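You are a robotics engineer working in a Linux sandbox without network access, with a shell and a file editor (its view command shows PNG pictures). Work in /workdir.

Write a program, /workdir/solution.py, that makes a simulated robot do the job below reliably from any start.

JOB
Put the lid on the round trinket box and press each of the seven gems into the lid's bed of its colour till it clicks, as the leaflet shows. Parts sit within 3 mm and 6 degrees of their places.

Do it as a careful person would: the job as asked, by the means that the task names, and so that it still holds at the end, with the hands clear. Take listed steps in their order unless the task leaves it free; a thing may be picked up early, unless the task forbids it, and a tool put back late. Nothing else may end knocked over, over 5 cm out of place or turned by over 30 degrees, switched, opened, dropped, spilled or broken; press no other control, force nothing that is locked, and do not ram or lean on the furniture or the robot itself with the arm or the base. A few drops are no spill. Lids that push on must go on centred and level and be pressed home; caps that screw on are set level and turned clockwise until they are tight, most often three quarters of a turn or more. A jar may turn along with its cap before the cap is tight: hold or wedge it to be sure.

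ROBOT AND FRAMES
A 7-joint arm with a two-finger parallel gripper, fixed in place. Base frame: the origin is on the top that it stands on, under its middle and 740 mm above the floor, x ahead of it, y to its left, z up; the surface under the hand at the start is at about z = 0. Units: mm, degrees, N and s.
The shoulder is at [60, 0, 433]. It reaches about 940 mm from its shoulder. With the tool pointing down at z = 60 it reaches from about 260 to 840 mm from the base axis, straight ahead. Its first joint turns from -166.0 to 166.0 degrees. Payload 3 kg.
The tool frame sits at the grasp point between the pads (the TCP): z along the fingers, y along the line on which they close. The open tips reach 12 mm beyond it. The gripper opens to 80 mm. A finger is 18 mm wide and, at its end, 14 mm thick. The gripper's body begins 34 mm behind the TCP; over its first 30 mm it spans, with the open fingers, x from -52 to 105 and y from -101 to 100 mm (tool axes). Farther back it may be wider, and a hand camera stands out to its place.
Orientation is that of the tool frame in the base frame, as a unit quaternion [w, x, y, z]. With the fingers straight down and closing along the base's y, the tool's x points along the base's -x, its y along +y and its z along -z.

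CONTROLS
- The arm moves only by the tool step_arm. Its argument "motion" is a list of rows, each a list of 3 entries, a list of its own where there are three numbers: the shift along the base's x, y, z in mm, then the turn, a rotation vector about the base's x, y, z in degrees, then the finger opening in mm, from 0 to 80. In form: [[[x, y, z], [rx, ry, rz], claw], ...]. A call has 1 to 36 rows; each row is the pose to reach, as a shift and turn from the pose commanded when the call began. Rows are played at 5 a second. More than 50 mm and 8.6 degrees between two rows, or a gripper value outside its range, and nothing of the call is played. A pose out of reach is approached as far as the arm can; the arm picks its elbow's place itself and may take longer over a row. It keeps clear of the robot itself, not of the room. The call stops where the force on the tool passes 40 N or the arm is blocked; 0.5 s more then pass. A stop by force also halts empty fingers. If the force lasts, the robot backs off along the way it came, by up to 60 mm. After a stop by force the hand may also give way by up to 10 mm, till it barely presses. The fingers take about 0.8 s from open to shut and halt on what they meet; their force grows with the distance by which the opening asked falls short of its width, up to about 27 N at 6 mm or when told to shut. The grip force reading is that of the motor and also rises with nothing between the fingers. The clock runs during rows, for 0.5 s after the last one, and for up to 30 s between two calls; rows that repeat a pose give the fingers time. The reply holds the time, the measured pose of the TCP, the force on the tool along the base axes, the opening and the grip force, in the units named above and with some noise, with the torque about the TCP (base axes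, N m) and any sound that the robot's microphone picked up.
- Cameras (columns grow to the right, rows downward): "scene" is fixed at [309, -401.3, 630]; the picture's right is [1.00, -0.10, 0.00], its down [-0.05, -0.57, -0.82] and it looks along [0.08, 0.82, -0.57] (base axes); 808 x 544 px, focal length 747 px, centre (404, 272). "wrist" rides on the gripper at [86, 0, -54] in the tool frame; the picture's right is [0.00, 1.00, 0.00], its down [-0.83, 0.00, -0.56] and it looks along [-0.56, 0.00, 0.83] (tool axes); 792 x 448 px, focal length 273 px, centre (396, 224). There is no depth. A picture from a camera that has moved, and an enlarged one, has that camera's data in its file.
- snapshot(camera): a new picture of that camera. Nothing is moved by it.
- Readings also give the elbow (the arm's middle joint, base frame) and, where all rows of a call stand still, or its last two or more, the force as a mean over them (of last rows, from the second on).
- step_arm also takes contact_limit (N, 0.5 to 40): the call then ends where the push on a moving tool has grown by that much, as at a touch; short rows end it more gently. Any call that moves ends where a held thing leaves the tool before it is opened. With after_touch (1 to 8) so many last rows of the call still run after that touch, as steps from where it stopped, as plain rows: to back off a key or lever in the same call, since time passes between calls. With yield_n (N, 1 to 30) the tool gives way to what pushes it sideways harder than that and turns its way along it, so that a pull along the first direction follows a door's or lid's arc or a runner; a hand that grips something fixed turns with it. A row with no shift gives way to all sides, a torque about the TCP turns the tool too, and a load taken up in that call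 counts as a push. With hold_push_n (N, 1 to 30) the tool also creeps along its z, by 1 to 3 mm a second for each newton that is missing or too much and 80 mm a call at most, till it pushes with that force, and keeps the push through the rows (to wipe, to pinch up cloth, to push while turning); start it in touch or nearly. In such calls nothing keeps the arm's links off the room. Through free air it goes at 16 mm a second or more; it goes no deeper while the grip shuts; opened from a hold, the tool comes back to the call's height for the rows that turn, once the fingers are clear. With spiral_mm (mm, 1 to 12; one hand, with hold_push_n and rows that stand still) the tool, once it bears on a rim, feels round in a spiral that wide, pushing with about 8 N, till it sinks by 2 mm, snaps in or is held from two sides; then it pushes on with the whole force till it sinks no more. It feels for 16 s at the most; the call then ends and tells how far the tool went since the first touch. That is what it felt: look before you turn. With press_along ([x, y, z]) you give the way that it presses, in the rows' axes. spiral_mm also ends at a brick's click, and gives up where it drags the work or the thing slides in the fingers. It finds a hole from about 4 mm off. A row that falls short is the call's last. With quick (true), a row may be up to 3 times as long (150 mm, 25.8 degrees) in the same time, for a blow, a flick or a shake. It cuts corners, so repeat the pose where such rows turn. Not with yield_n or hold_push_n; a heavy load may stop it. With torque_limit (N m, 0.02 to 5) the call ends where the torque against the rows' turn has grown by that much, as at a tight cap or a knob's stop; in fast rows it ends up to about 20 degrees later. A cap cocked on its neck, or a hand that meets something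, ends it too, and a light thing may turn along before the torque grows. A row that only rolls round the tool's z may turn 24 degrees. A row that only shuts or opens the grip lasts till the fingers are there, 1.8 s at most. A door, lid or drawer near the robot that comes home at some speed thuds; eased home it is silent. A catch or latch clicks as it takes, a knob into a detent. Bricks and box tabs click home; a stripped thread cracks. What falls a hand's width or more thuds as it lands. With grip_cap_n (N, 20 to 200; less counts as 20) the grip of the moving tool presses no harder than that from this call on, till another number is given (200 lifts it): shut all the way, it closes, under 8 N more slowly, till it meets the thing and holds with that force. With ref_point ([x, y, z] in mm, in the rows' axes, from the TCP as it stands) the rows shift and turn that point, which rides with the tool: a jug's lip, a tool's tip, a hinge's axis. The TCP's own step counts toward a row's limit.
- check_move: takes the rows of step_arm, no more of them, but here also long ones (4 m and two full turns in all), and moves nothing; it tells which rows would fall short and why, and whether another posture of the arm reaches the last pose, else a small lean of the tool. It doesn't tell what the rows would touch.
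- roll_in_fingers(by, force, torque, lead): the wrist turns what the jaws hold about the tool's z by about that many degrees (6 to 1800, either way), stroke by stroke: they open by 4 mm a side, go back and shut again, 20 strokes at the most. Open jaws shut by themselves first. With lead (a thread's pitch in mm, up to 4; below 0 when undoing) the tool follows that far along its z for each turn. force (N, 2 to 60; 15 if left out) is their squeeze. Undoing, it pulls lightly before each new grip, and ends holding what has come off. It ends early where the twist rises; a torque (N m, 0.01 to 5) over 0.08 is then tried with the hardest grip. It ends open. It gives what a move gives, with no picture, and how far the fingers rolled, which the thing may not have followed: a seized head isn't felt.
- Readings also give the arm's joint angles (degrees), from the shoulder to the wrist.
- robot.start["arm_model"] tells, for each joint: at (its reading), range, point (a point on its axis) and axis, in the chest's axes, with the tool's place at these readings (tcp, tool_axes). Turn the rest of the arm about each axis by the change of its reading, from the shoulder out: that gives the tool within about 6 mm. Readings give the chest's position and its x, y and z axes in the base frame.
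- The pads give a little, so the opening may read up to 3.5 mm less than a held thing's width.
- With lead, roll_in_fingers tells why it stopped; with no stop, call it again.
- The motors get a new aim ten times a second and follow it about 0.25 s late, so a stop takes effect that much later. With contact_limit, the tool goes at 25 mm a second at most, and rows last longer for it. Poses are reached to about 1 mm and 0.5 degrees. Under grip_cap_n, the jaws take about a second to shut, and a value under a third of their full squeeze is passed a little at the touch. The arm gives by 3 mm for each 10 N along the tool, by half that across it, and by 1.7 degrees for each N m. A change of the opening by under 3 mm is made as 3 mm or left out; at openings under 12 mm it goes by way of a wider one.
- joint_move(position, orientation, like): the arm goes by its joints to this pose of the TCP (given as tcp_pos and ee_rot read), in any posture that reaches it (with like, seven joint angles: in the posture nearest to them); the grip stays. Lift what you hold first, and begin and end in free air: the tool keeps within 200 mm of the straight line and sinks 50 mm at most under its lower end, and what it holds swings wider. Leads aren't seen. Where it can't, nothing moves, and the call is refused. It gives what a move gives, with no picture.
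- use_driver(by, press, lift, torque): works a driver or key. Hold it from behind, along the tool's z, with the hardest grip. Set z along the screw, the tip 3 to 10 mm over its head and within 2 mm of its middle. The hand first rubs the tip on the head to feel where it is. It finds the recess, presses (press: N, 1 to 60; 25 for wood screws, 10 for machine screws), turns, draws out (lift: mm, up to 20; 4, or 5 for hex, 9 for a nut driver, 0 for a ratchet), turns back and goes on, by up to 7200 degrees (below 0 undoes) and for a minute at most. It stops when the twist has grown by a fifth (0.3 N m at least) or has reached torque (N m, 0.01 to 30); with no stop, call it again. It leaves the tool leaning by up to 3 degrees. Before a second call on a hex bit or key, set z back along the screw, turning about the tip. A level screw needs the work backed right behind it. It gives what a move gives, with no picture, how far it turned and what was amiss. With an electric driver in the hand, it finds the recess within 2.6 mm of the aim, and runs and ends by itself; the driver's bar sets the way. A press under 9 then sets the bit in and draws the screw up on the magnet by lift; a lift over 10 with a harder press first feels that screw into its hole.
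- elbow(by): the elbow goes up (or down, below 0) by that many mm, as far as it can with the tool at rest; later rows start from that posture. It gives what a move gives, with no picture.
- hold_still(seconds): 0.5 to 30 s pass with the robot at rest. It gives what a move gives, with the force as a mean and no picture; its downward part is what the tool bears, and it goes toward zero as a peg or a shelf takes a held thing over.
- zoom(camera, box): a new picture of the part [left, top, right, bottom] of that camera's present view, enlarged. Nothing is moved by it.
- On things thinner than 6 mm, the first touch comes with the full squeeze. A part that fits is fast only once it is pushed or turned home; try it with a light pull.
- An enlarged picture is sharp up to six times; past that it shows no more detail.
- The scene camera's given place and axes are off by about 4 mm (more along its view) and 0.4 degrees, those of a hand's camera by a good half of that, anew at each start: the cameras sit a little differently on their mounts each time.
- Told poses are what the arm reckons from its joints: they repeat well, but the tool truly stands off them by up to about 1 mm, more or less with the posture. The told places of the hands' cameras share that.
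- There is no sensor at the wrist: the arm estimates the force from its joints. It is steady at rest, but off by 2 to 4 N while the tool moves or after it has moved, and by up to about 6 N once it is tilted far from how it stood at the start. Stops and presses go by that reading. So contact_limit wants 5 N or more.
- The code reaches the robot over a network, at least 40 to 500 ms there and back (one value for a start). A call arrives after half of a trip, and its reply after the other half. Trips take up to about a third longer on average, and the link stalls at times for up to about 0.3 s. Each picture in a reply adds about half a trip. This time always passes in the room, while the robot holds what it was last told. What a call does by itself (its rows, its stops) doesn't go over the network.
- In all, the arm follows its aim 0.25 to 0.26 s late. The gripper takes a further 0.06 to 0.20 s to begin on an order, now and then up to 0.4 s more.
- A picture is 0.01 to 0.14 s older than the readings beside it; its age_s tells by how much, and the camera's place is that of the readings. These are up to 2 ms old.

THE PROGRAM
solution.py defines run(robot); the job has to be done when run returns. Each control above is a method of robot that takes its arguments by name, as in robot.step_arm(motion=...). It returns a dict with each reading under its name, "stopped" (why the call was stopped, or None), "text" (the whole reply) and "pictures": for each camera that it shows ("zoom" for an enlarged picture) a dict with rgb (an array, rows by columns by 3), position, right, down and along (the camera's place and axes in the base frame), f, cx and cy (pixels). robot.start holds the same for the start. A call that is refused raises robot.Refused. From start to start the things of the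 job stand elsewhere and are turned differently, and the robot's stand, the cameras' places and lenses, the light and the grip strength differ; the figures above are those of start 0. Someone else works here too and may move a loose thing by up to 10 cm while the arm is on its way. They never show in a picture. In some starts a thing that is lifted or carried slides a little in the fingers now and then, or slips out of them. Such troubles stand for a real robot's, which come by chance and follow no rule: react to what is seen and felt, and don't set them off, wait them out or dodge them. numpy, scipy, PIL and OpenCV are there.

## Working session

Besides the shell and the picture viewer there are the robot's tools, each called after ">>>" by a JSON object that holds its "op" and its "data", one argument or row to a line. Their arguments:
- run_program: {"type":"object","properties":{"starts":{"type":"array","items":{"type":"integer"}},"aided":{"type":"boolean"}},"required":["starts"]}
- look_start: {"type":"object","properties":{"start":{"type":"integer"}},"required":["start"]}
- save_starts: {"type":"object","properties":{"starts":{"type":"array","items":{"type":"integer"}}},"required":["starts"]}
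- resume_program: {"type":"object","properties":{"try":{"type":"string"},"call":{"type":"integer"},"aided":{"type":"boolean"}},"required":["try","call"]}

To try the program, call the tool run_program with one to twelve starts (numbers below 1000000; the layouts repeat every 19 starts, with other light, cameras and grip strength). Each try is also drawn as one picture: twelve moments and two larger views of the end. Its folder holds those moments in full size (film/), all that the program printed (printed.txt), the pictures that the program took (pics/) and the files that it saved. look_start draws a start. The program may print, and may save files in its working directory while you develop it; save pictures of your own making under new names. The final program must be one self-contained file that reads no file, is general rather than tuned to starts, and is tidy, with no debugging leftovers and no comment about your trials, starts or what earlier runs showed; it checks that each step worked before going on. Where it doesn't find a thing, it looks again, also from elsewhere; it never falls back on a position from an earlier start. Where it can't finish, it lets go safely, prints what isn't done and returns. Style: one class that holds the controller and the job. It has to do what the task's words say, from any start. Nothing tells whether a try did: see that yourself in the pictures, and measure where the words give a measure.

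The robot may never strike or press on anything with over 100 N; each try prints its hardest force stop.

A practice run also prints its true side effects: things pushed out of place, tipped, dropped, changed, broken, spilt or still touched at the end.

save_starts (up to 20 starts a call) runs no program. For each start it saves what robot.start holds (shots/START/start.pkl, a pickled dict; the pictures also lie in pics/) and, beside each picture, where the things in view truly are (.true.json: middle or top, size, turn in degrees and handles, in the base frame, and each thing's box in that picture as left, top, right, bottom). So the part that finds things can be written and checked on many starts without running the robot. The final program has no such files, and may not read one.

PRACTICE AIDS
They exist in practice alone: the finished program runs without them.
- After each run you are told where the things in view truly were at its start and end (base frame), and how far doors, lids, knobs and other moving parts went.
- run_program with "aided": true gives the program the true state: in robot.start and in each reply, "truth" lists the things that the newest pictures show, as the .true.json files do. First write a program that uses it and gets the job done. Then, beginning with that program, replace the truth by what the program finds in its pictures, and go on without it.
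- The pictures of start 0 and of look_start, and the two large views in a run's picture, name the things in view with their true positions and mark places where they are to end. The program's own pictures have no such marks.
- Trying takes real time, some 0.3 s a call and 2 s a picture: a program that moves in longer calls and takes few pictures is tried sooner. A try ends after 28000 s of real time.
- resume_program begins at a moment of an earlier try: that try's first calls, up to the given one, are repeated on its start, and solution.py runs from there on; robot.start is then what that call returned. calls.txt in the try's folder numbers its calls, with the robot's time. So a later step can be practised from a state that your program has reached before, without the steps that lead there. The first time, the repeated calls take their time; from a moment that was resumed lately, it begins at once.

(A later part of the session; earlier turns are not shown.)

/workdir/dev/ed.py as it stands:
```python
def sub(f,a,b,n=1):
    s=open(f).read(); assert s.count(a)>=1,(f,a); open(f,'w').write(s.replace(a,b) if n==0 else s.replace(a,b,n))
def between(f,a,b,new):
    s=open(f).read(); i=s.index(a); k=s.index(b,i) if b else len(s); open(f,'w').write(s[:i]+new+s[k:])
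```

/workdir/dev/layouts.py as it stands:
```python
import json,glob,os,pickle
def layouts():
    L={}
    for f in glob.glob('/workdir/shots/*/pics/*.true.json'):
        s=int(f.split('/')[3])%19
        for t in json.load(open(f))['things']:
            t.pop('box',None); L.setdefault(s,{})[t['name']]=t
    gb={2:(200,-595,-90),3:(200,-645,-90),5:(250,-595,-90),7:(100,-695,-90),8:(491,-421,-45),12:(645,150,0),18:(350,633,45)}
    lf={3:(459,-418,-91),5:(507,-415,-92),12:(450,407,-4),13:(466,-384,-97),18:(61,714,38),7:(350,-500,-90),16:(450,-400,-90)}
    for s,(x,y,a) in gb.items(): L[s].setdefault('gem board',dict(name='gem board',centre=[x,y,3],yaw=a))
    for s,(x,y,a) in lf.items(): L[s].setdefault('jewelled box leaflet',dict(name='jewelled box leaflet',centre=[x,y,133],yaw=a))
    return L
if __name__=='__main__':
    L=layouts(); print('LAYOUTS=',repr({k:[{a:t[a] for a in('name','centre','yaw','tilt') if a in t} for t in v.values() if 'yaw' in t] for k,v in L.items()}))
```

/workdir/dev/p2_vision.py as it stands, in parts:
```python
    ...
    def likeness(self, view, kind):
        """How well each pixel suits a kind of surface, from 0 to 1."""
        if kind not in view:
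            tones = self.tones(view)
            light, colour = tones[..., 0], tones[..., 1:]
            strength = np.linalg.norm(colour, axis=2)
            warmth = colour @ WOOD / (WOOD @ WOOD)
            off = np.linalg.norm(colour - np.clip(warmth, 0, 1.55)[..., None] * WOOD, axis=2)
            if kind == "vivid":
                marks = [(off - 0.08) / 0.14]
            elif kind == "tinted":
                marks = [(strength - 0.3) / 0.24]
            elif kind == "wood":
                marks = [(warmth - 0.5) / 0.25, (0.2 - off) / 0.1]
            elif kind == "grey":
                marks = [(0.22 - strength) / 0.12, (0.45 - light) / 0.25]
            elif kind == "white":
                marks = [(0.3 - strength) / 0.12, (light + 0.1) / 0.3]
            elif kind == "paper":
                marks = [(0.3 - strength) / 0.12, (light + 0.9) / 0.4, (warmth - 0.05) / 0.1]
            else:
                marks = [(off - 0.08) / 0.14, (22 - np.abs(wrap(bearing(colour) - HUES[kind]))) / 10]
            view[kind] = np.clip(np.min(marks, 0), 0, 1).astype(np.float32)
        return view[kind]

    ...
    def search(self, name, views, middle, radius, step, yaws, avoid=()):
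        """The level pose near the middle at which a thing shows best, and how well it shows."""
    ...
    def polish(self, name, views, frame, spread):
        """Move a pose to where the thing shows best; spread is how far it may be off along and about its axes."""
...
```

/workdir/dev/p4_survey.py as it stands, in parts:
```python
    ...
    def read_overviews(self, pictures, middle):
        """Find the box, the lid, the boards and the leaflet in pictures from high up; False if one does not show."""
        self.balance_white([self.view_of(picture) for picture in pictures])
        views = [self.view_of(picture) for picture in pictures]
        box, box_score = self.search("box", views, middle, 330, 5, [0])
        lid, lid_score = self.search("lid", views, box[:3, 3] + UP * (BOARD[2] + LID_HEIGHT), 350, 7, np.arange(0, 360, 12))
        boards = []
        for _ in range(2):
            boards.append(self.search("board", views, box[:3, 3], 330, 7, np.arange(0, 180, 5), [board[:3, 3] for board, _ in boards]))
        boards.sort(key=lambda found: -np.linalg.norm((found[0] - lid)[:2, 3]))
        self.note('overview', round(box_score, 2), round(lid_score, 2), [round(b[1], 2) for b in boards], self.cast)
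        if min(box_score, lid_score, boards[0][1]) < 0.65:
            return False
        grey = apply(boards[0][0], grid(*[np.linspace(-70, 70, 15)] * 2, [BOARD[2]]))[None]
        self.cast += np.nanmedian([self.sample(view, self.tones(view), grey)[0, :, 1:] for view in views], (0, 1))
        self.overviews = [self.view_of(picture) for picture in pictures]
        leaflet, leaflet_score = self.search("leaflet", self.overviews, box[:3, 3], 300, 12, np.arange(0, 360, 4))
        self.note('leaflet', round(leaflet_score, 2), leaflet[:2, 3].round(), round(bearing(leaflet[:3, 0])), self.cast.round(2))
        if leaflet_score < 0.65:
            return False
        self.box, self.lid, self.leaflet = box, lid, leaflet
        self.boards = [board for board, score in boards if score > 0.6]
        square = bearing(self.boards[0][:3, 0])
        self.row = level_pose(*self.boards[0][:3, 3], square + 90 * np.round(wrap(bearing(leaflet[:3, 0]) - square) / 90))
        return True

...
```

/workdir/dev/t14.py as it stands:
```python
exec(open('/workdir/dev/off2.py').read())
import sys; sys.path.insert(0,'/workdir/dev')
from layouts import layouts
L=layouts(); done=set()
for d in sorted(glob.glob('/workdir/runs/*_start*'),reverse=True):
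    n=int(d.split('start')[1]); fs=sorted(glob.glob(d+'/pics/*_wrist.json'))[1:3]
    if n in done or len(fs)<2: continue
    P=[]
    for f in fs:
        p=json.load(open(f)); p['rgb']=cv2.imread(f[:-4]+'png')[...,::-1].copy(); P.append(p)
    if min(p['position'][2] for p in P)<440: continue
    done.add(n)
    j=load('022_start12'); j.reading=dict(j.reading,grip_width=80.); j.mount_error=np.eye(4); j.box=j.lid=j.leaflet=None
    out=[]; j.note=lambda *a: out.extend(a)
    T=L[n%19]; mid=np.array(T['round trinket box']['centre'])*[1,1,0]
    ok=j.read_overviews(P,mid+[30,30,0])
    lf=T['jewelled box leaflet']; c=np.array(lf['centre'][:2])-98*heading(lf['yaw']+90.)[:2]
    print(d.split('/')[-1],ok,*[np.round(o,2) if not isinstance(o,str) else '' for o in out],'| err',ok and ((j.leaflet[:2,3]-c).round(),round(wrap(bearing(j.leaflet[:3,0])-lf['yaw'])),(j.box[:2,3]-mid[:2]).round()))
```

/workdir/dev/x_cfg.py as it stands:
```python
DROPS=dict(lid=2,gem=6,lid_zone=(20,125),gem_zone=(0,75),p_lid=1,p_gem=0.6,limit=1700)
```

```bash
cd /workdir; sed -i 's|marks = \[(0.3 - strength) / 0.12, (light + 0.9) / 0.4, (warmth - 0.05) / 0.1\]|marks = [(0.3 - strength) / 0.12, (light + 0.9) / 0.4, np.maximum((warmth - 0.05) / 0.1, (light + 0.25) / 0.15)]|' dev/p2_vision.py; python dev/t14.py | sed 's/True.*\]  0/ 0/; s/array//g'
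```

```text
022_start5  0.9 [ 410. -411.] -92 [0.03 0.04] | err (([1., 0.]), 0, ([0., 1.]))
022_start3  0.93 [ 362. -416.] -91 [-0.01  0.02] | err (([1., 1.]), 0, ([1., 2.]))
022_start2  0.93 [ 384. -402.] -85 [0.05 0.04] | err (([0., 0.]), 0, ([0., 1.]))
022_start12  0.83 [401. 311.] -3 [0.02 0.07] | err (([-42.,   1.]), 1, ([-2.,  1.]))
018_start22  0.94 [ 361. -417.] -91 [0.06 0.04] | err (([ 0., -1.]), 0, ([ 0., -0.]))
016_start37  0.93 [123. 638.] 38 [-0.04 -0.  ] | err (([1., 2.]), 0, ([-0., -0.]))
016_start27  0.92 [ 495. -194.] -52 [0.04 0.03] | err (([-0., -0.]), 0, ([-2., -2.]))
011_start20  0.94 [ 339. -441.] -91 [0.08 0.12] | err (([ 1., -1.]), 0, ([0., 1.]))
008_start36  0.92 [ 248. -438.] -93 [0.02 0.04] | err (([-1., -1.]), 0, ([ 1., -0.]))
008_start34  0.88 [ 244. -529.] -87 [ 0.02 -0.02] | err (([ 2., -1.]), 0, ([1., 0.]))
008_start31  0.95 [443. 309.] -4 [0.06 0.06] | err (([ 0., -0.]), 0, ([ 1., -2.]))
008_start30  0.94 [163. 538.] 51 [0.01 0.02] | err (([-2., -2.]), 0, ([-0., -2.]))
008_start28  0.91 [ 264. -400.] -89 [0.01 0.02] | err (([ 3., -2.]), 0, ([ 1., -1.]))
008_start25  0.92 [459. 249.] -1 [0.05 0.08] | err (([ 1., -0.]), 1, ([ 1., -1.]))
008_start24  0.94 [ 408. -411.] -92 [0.07 0.09] | err (([-1.,  0.]), 0, ([ 2., -0.]))
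007_start23  0.92 [ 340. -543.] -79 [ 0.01 -0.04] | err (([ 4., -0.]), 0, ([1., 0.]))
007_start21  0.94 [ 386. -403.] -84 [0.04 0.07] | err (([ 2., -0.]), 1, ([ 0., -1.]))
006_start13  0.94 [ 370. -373.] -96 [-0.04 -0.02] | err (([ 1., -1.]), 1, ([-0.,  2.]))
006_start10  0.95 [ 344. -365.] -93 [0.03 0.08] | err (([ 0., -0.]), 0, ([-1.,  0.]))
006_start0  0.95 [208. 426.] 38 [0.07 0.05] | err (([-1., -2.]), 0, ([-1., -0.]))
```

```bash
cd /workdir; python - <<'E'
exec(open('dev/ed.py').read())
sub('dev/p4_survey.py','''        leaflet, leaflet_score = self.search("leaflet", self.overviews, box[:3, 3], 300, 12, np.arange(0, 360, 4))
''','''        leaflet, _ = self.search("leaflet", self.overviews, box[:3, 3], 300, 12, np.arange(0, 360, 4))
        leaflet, leaflet_score = self.polish("leaflet", self.overviews, leaflet, [80, 5, 0, 0, 0, 2])
''')
E
python dev/t14.py | sed 's/True.*\]  0/ 0/; s/array//g' | awk '{print $1,$2,$(NF-7),$(NF-6),$(NF-5),$(NF-4),$(NF-3),$(NF-2)}' | tr '\n' ';'; sh dev/build.sh dev/x_common.py dev/x_cfg.py dev/x_drop.py
```

```text
022_start5 0.9 0.04] | err (([1., 0.]), 0,;022_start3 0.93 0.02] | err (([1., 1.]), 0,;022_start2 0.93 0.04] | err (([0., 0.]), 0,;022_start12 0.95 | err (([ 0., -1.]), 1,;018_start22 0.94 err (([ 0., -1.]), 0, ([;016_start37 0.93 ] | err (([1., 1.]), 0,;016_start27 0.91 | err (([ 0., -1.]), 0,;011_start20 0.94 | err (([ 1., -1.]), 0,;008_start36 0.92 | err (([-1., -1.]), 0, ([;008_start34 0.88 | err (([ 2., -1.]), 0,;008_start31 0.95 err (([ 0., -0.]), 0, ([;008_start30 0.94 0.02] | err (([-2., -2.]), 0,;008_start28 0.91 err (([ 3., -2.]), 0, ([;008_start25 0.92 | err (([1., 0.]), 1, ([;008_start24 0.94 | err (([-0., 1.]), 0, ([;007_start23 0.92 | err (([ 4., -0.]), 0,;007_start21 0.94 err (([ 2., -0.]), 1, ([;006_start13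 0.94 | err (([ 1., -1.]), 1,;006_start10 0.95 | err (([ 0., -0.]), 0,;006_start0 0.95 0.05] | err (([-1., -2.]), 0,;
```

>>> {"op": "run_program", "data": {
  "starts": [2,3,5,12],
  "aided": true
}}

```text
start 2: the program ran to its end; ended at 799 s after 453 calls; force stops 0; side effects: none; picture: runs/023_start2/film.png
truly, at the start (base frame, mm): round trinket box middle [190.0, -405.0, 25.0], turned -90.0 degrees; trinket box lid middle [192.0, -208.0, 26.0], turned -96.0 degrees; red teardrop gem middle [255.0, -595.0, 14.0], turned -90.0 degrees; orange teardrop gem middle [201.0, -544.0, 14.0], turned -30.0 degrees; yellow teardrop gem middle [184.0, -648.0, 14.0], turned 105.0 degrees; green teardrop gem middle [116.0, -551.0, 14.0], turned -156.0 degrees; blue teardrop gem middle [284.0, -508.0, 11.0], turned -163.0 degrees; purple teardrop gem middle [243.0, -662.0, 14.0], turned -17.0 degrees; round pink gem middle [118.0, -634.0, 14.0], turned 41.0 degrees; jewelled box leaflet middle [482.0, -394.0, 133.0], turned -85.0 degrees; lid board middle [192.0, -208.0, 3.0], turned -96.0 degrees
truly, at the end (base frame, mm): round trinket box middle [190.0, -406.0, 25.0], turned -90.0 degrees; trinket box lid middle [190.0, -406.0, 63.0], turned -89.0 degrees; red teardrop gem middle [232.0, -405.0, 64.0], turned -89.0 degrees; orange teardrop gem middle [214.0, -443.0, 64.0], turned -89.0 degrees; yellow teardrop gem middle [168.0, -444.0, 64.0], turned -88.0 degrees; green teardrop gem middle [148.0, -407.0, 64.0], turned -90.0 degrees; blue teardrop gem middle [167.0, -369.0, 64.0], turned -89.0 degrees; purple teardrop gem middle [212.0, -369.0, 64.0], turned -90.0 degrees; round pink gem middle [190.0, -406.0, 86.0], turned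 39.0 degrees; gem board middle [200.0, -596.0, 3.0], turned -90.0 degrees; lid board middle [192.0, -208.0, 3.0], turned -96.0 degrees; jewelled box leaflet middle [482.0, -394.0, 133.0], turned -85.0 degrees
The lid is on and all seven gems are in their beds.

start 3: the program ran to its end; ended at 885 s after 473 calls; force stops 1, the hardest at 40 N; side effects: none; picture: runs/023_start3/film.png
truly, at the start (base frame, mm): round trinket box middle [190.0, -455.0, 25.0], turned -90.0 degrees; trinket box lid middle [194.0, -230.0, 26.0], turned -96.0 degrees; red teardrop gem middle [282.0, -674.0, 14.0], turned 96.0 degrees; orange teardrop gem middle [215.0, -582.0, 14.0], turned -72.0 degrees; yellow teardrop gem middle [162.0, -597.0, 14.0], turned -165.0 degrees; green teardrop gem middle [260.0, -617.0, 14.0], turned -44.0 degrees; blue teardrop gem middle [125.0, -597.0, 14.0], turned 83.0 degrees; purple teardrop gem middle [135.0, -712.0, 14.0], turned 44.0 degrees; round pink gem middle [120.0, -671.0, 14.0], turned 170.0 degrees; lid board middle [194.0, -230.0, 3.0], turned -96.0 degrees
truly, at the end (base frame, mm): round trinket box middle [190.0, -455.0, 25.0], turned -90.0 degrees; trinket box lid middle [191.0, -455.0, 63.0], turned -91.0 degrees; red teardrop gem middle [233.0, -456.0, 64.0], turned -92.0 degrees; orange teardrop gem middle [214.0, -493.0, 64.0], turned -90.0 degrees; yellow teardrop gem middle [168.0, -492.0, 64.0], turned -92.0 degrees; green teardrop gem middle [149.0, -455.0, 64.0], turned -92.0 degrees; blue teardrop gem middle [169.0, -418.0, 64.0], turned -90.0 degrees; purple teardrop gem middle [214.0, -448.0, 68.0], turned -77.0 degrees; round pink gem middle [191.0, -455.0, 86.0], turned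 171.0 degrees; gem board middle [200.0, -645.0, 3.0], turned -90.0 degrees; jewelled box leaflet middle [459.0, -418.0, 133.0], turned -91.0 degrees; lid board middle [194.0, -230.0, 3.0], turned -96.0 degrees
Not done: the purple gem is not in its bed.

start 5: the program ran to its end; ended at 1089 s after 540 calls; force stops 1, the hardest at 40 N; side effects: none; picture: runs/023_start5/film.png
truly, at the start (base frame, mm): round trinket box middle [240.0, -405.0, 25.0], turned -90.0 degrees; trinket box lid middle [250.0, -151.0, 26.0], turned -101.0 degrees; red teardrop gem middle [300.0, -558.0, 14.0], turned -81.0 degrees; orange teardrop gem middle [322.0, -646.0, 14.0], turned 63.0 degrees; yellow teardrop gem middle [244.0, -685.0, 9.0], turned 19.0 degrees; green teardrop gem middle [206.0, -644.0, 14.0], turned 111.0 degrees; blue teardrop gem middle [164.0, -655.0, 14.0], turned -163.0 degrees; purple teardrop gem middle [339.0, -596.0, 14.0], turned -16.0 degrees; round pink gem middle [185.0, -574.0, 14.0], turned -147.0 degrees
truly, at the end (base frame, mm): round trinket box middle [240.0, -405.0, 25.0], turned -90.0 degrees; trinket box lid middle [241.0, -405.0, 63.0], turned -90.0 degrees; red teardrop gem middle [283.0, -406.0, 64.0], turned -90.0 degrees; orange teardrop gem middle [264.0, -443.0, 64.0], turned -90.0 degrees; yellow teardrop gem middle [218.0, -442.0, 64.0], turned -91.0 degrees; green teardrop gem middle [199.0, -405.0, 64.0], turned -90.0 degrees; blue teardrop gem middle [219.0, -368.0, 64.0], turned -91.0 degrees; purple teardrop gem middle [405.0, -289.0, 8.0], turned 84.0 degrees; round pink gem middle [241.0, -405.0, 86.0], turned 100.0 degrees; gem board middle [250.0, -595.0, 3.0], turned -90.0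 degrees; jewelled box leaflet middle [507.0, -415.0, 133.0], turned -92.0 degrees; lid board middle [250.0, -151.0, 3.0], turned -101.0 degrees
Not done: the purple gem is not in its bed.

start 12: the program ran to its end; ended at 881 s after 481 calls; force stops 1, the hardest at 41 N; side effects: none; picture: runs/023_start12/film.png
truly, at the start (base frame, mm): round trinket box middle [448.0, 182.0, 25.0], turned 3.0 degrees; trinket box lid middle [223.0, 141.0, 26.0], turned 18.0 degrees; red teardrop gem middle [691.0, 61.0, 14.0], turned -20.0 degrees; orange teardrop gem middle [603.0, 103.0, 14.0], turned -177.0 degrees; yellow teardrop gem middle [632.0, 236.0, 14.0], turned -14.0 degrees; green teardrop gem middle [644.0, 188.0, 14.0], turned -12.0 degrees; blue teardrop gem middle [622.0, 51.0, 8.0], turned 114.0 degrees; purple teardrop gem middle [586.0, 166.0, 14.0], turned -158.0 degrees; round pink gem middle [733.0, 110.0, 11.0], turned 85.0 degrees
truly, at the end (base frame, mm): round trinket box middle [449.0, 182.0, 25.0], turned 3.0 degrees; trinket box lid middle [449.0, 183.0, 63.0], turned 0.0 degrees; red teardrop gem middle [449.0, 225.0, 64.0], turned 0.0 degrees; orange teardrop gem middle [486.0, 206.0, 64.0], turned -1.0 degrees; yellow teardrop gem middle [486.0, 160.0, 64.0], turned 2.0 degrees; green teardrop gem middle [449.0, 140.0, 64.0], turned -1.0 degrees; blue teardrop gem middle [412.0, 159.0, 64.0], turned 1.0 degrees; purple teardrop gem middle [412.0, 205.0, 64.0], turned 0.0 degrees; round pink gem middle [673.0, 320.0, 9.0], turned 179.0 degrees; jewelled box leaflet middle [450.0, 407.0, 133.0], turned -4.0 degrees; gem board middle [645.0, 150.0, 3.0], turned 0.0 degrees; lid board middle [216.0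, 140.0, 3.0], turned 18.0 degrees
Not done: the pink gem is not in its bed.
```

```bash
cd /workdir; ls; ls dev runs | head -120; wc -l dev/p*.py
```

```text
bak
dev
pics
runs
shots
solution.py
start0
view
dev:
build.sh
ed.py
explore_base.py
layouts.py
mont.py
off.py
off2.py
old
p0_head.py
p0b_models.py
p1_motion.py
p2_vision.py
p3_find.py
p4_survey.py
p5_lid.py
p6_gems.py
p7_job.py
show.sh
t1.py
t10.py
t11.py
t12.py
t13.py
t14.py
t2.py
t3.py
t4.py
t5.py
t6.py
t7.py
t8.py
t9.py
u.py
x_cfg.py
x_collect.py
x_common.py
x_drop.py
x_full.py
x_layouts.py
x_lie.py
x_peek.py
x_phys.py
x_t.py
x_touch.py

runs:
002_start3
003_start3
004_start3
006_start0
006_start10
006_start13
007_start21
007_start23
008_start20
008_start24
008_start25
008_start27
008_start28
008_start30
008_start31
008_start34
008_start36
008_start37
009_start20
010_start20
011_start20
011_start27
011_start37
012_start22
012_start27
012_start37
013_start37
014_start22
015_start6
016_start22
016_start27
016_start37
017_start22
018_start22
019_start22
020_start22
021_start12
021_start2
021_start3
021_start5
022_start12
022_start2
022_start3
022_start5
023_start12
023_start2
023_start3
023_start5
  135 dev/p0_head.py
  171 dev/p0b_models.py
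  279 dev/p1_motion.py
  151 dev/p2_vision.py
  127 dev/p3_find.py
  129 dev/p4_survey.py
  129 dev/p5_lid.py
  268 dev/p6_gems.py
   50 dev/p7_job.py
 1439 total
```

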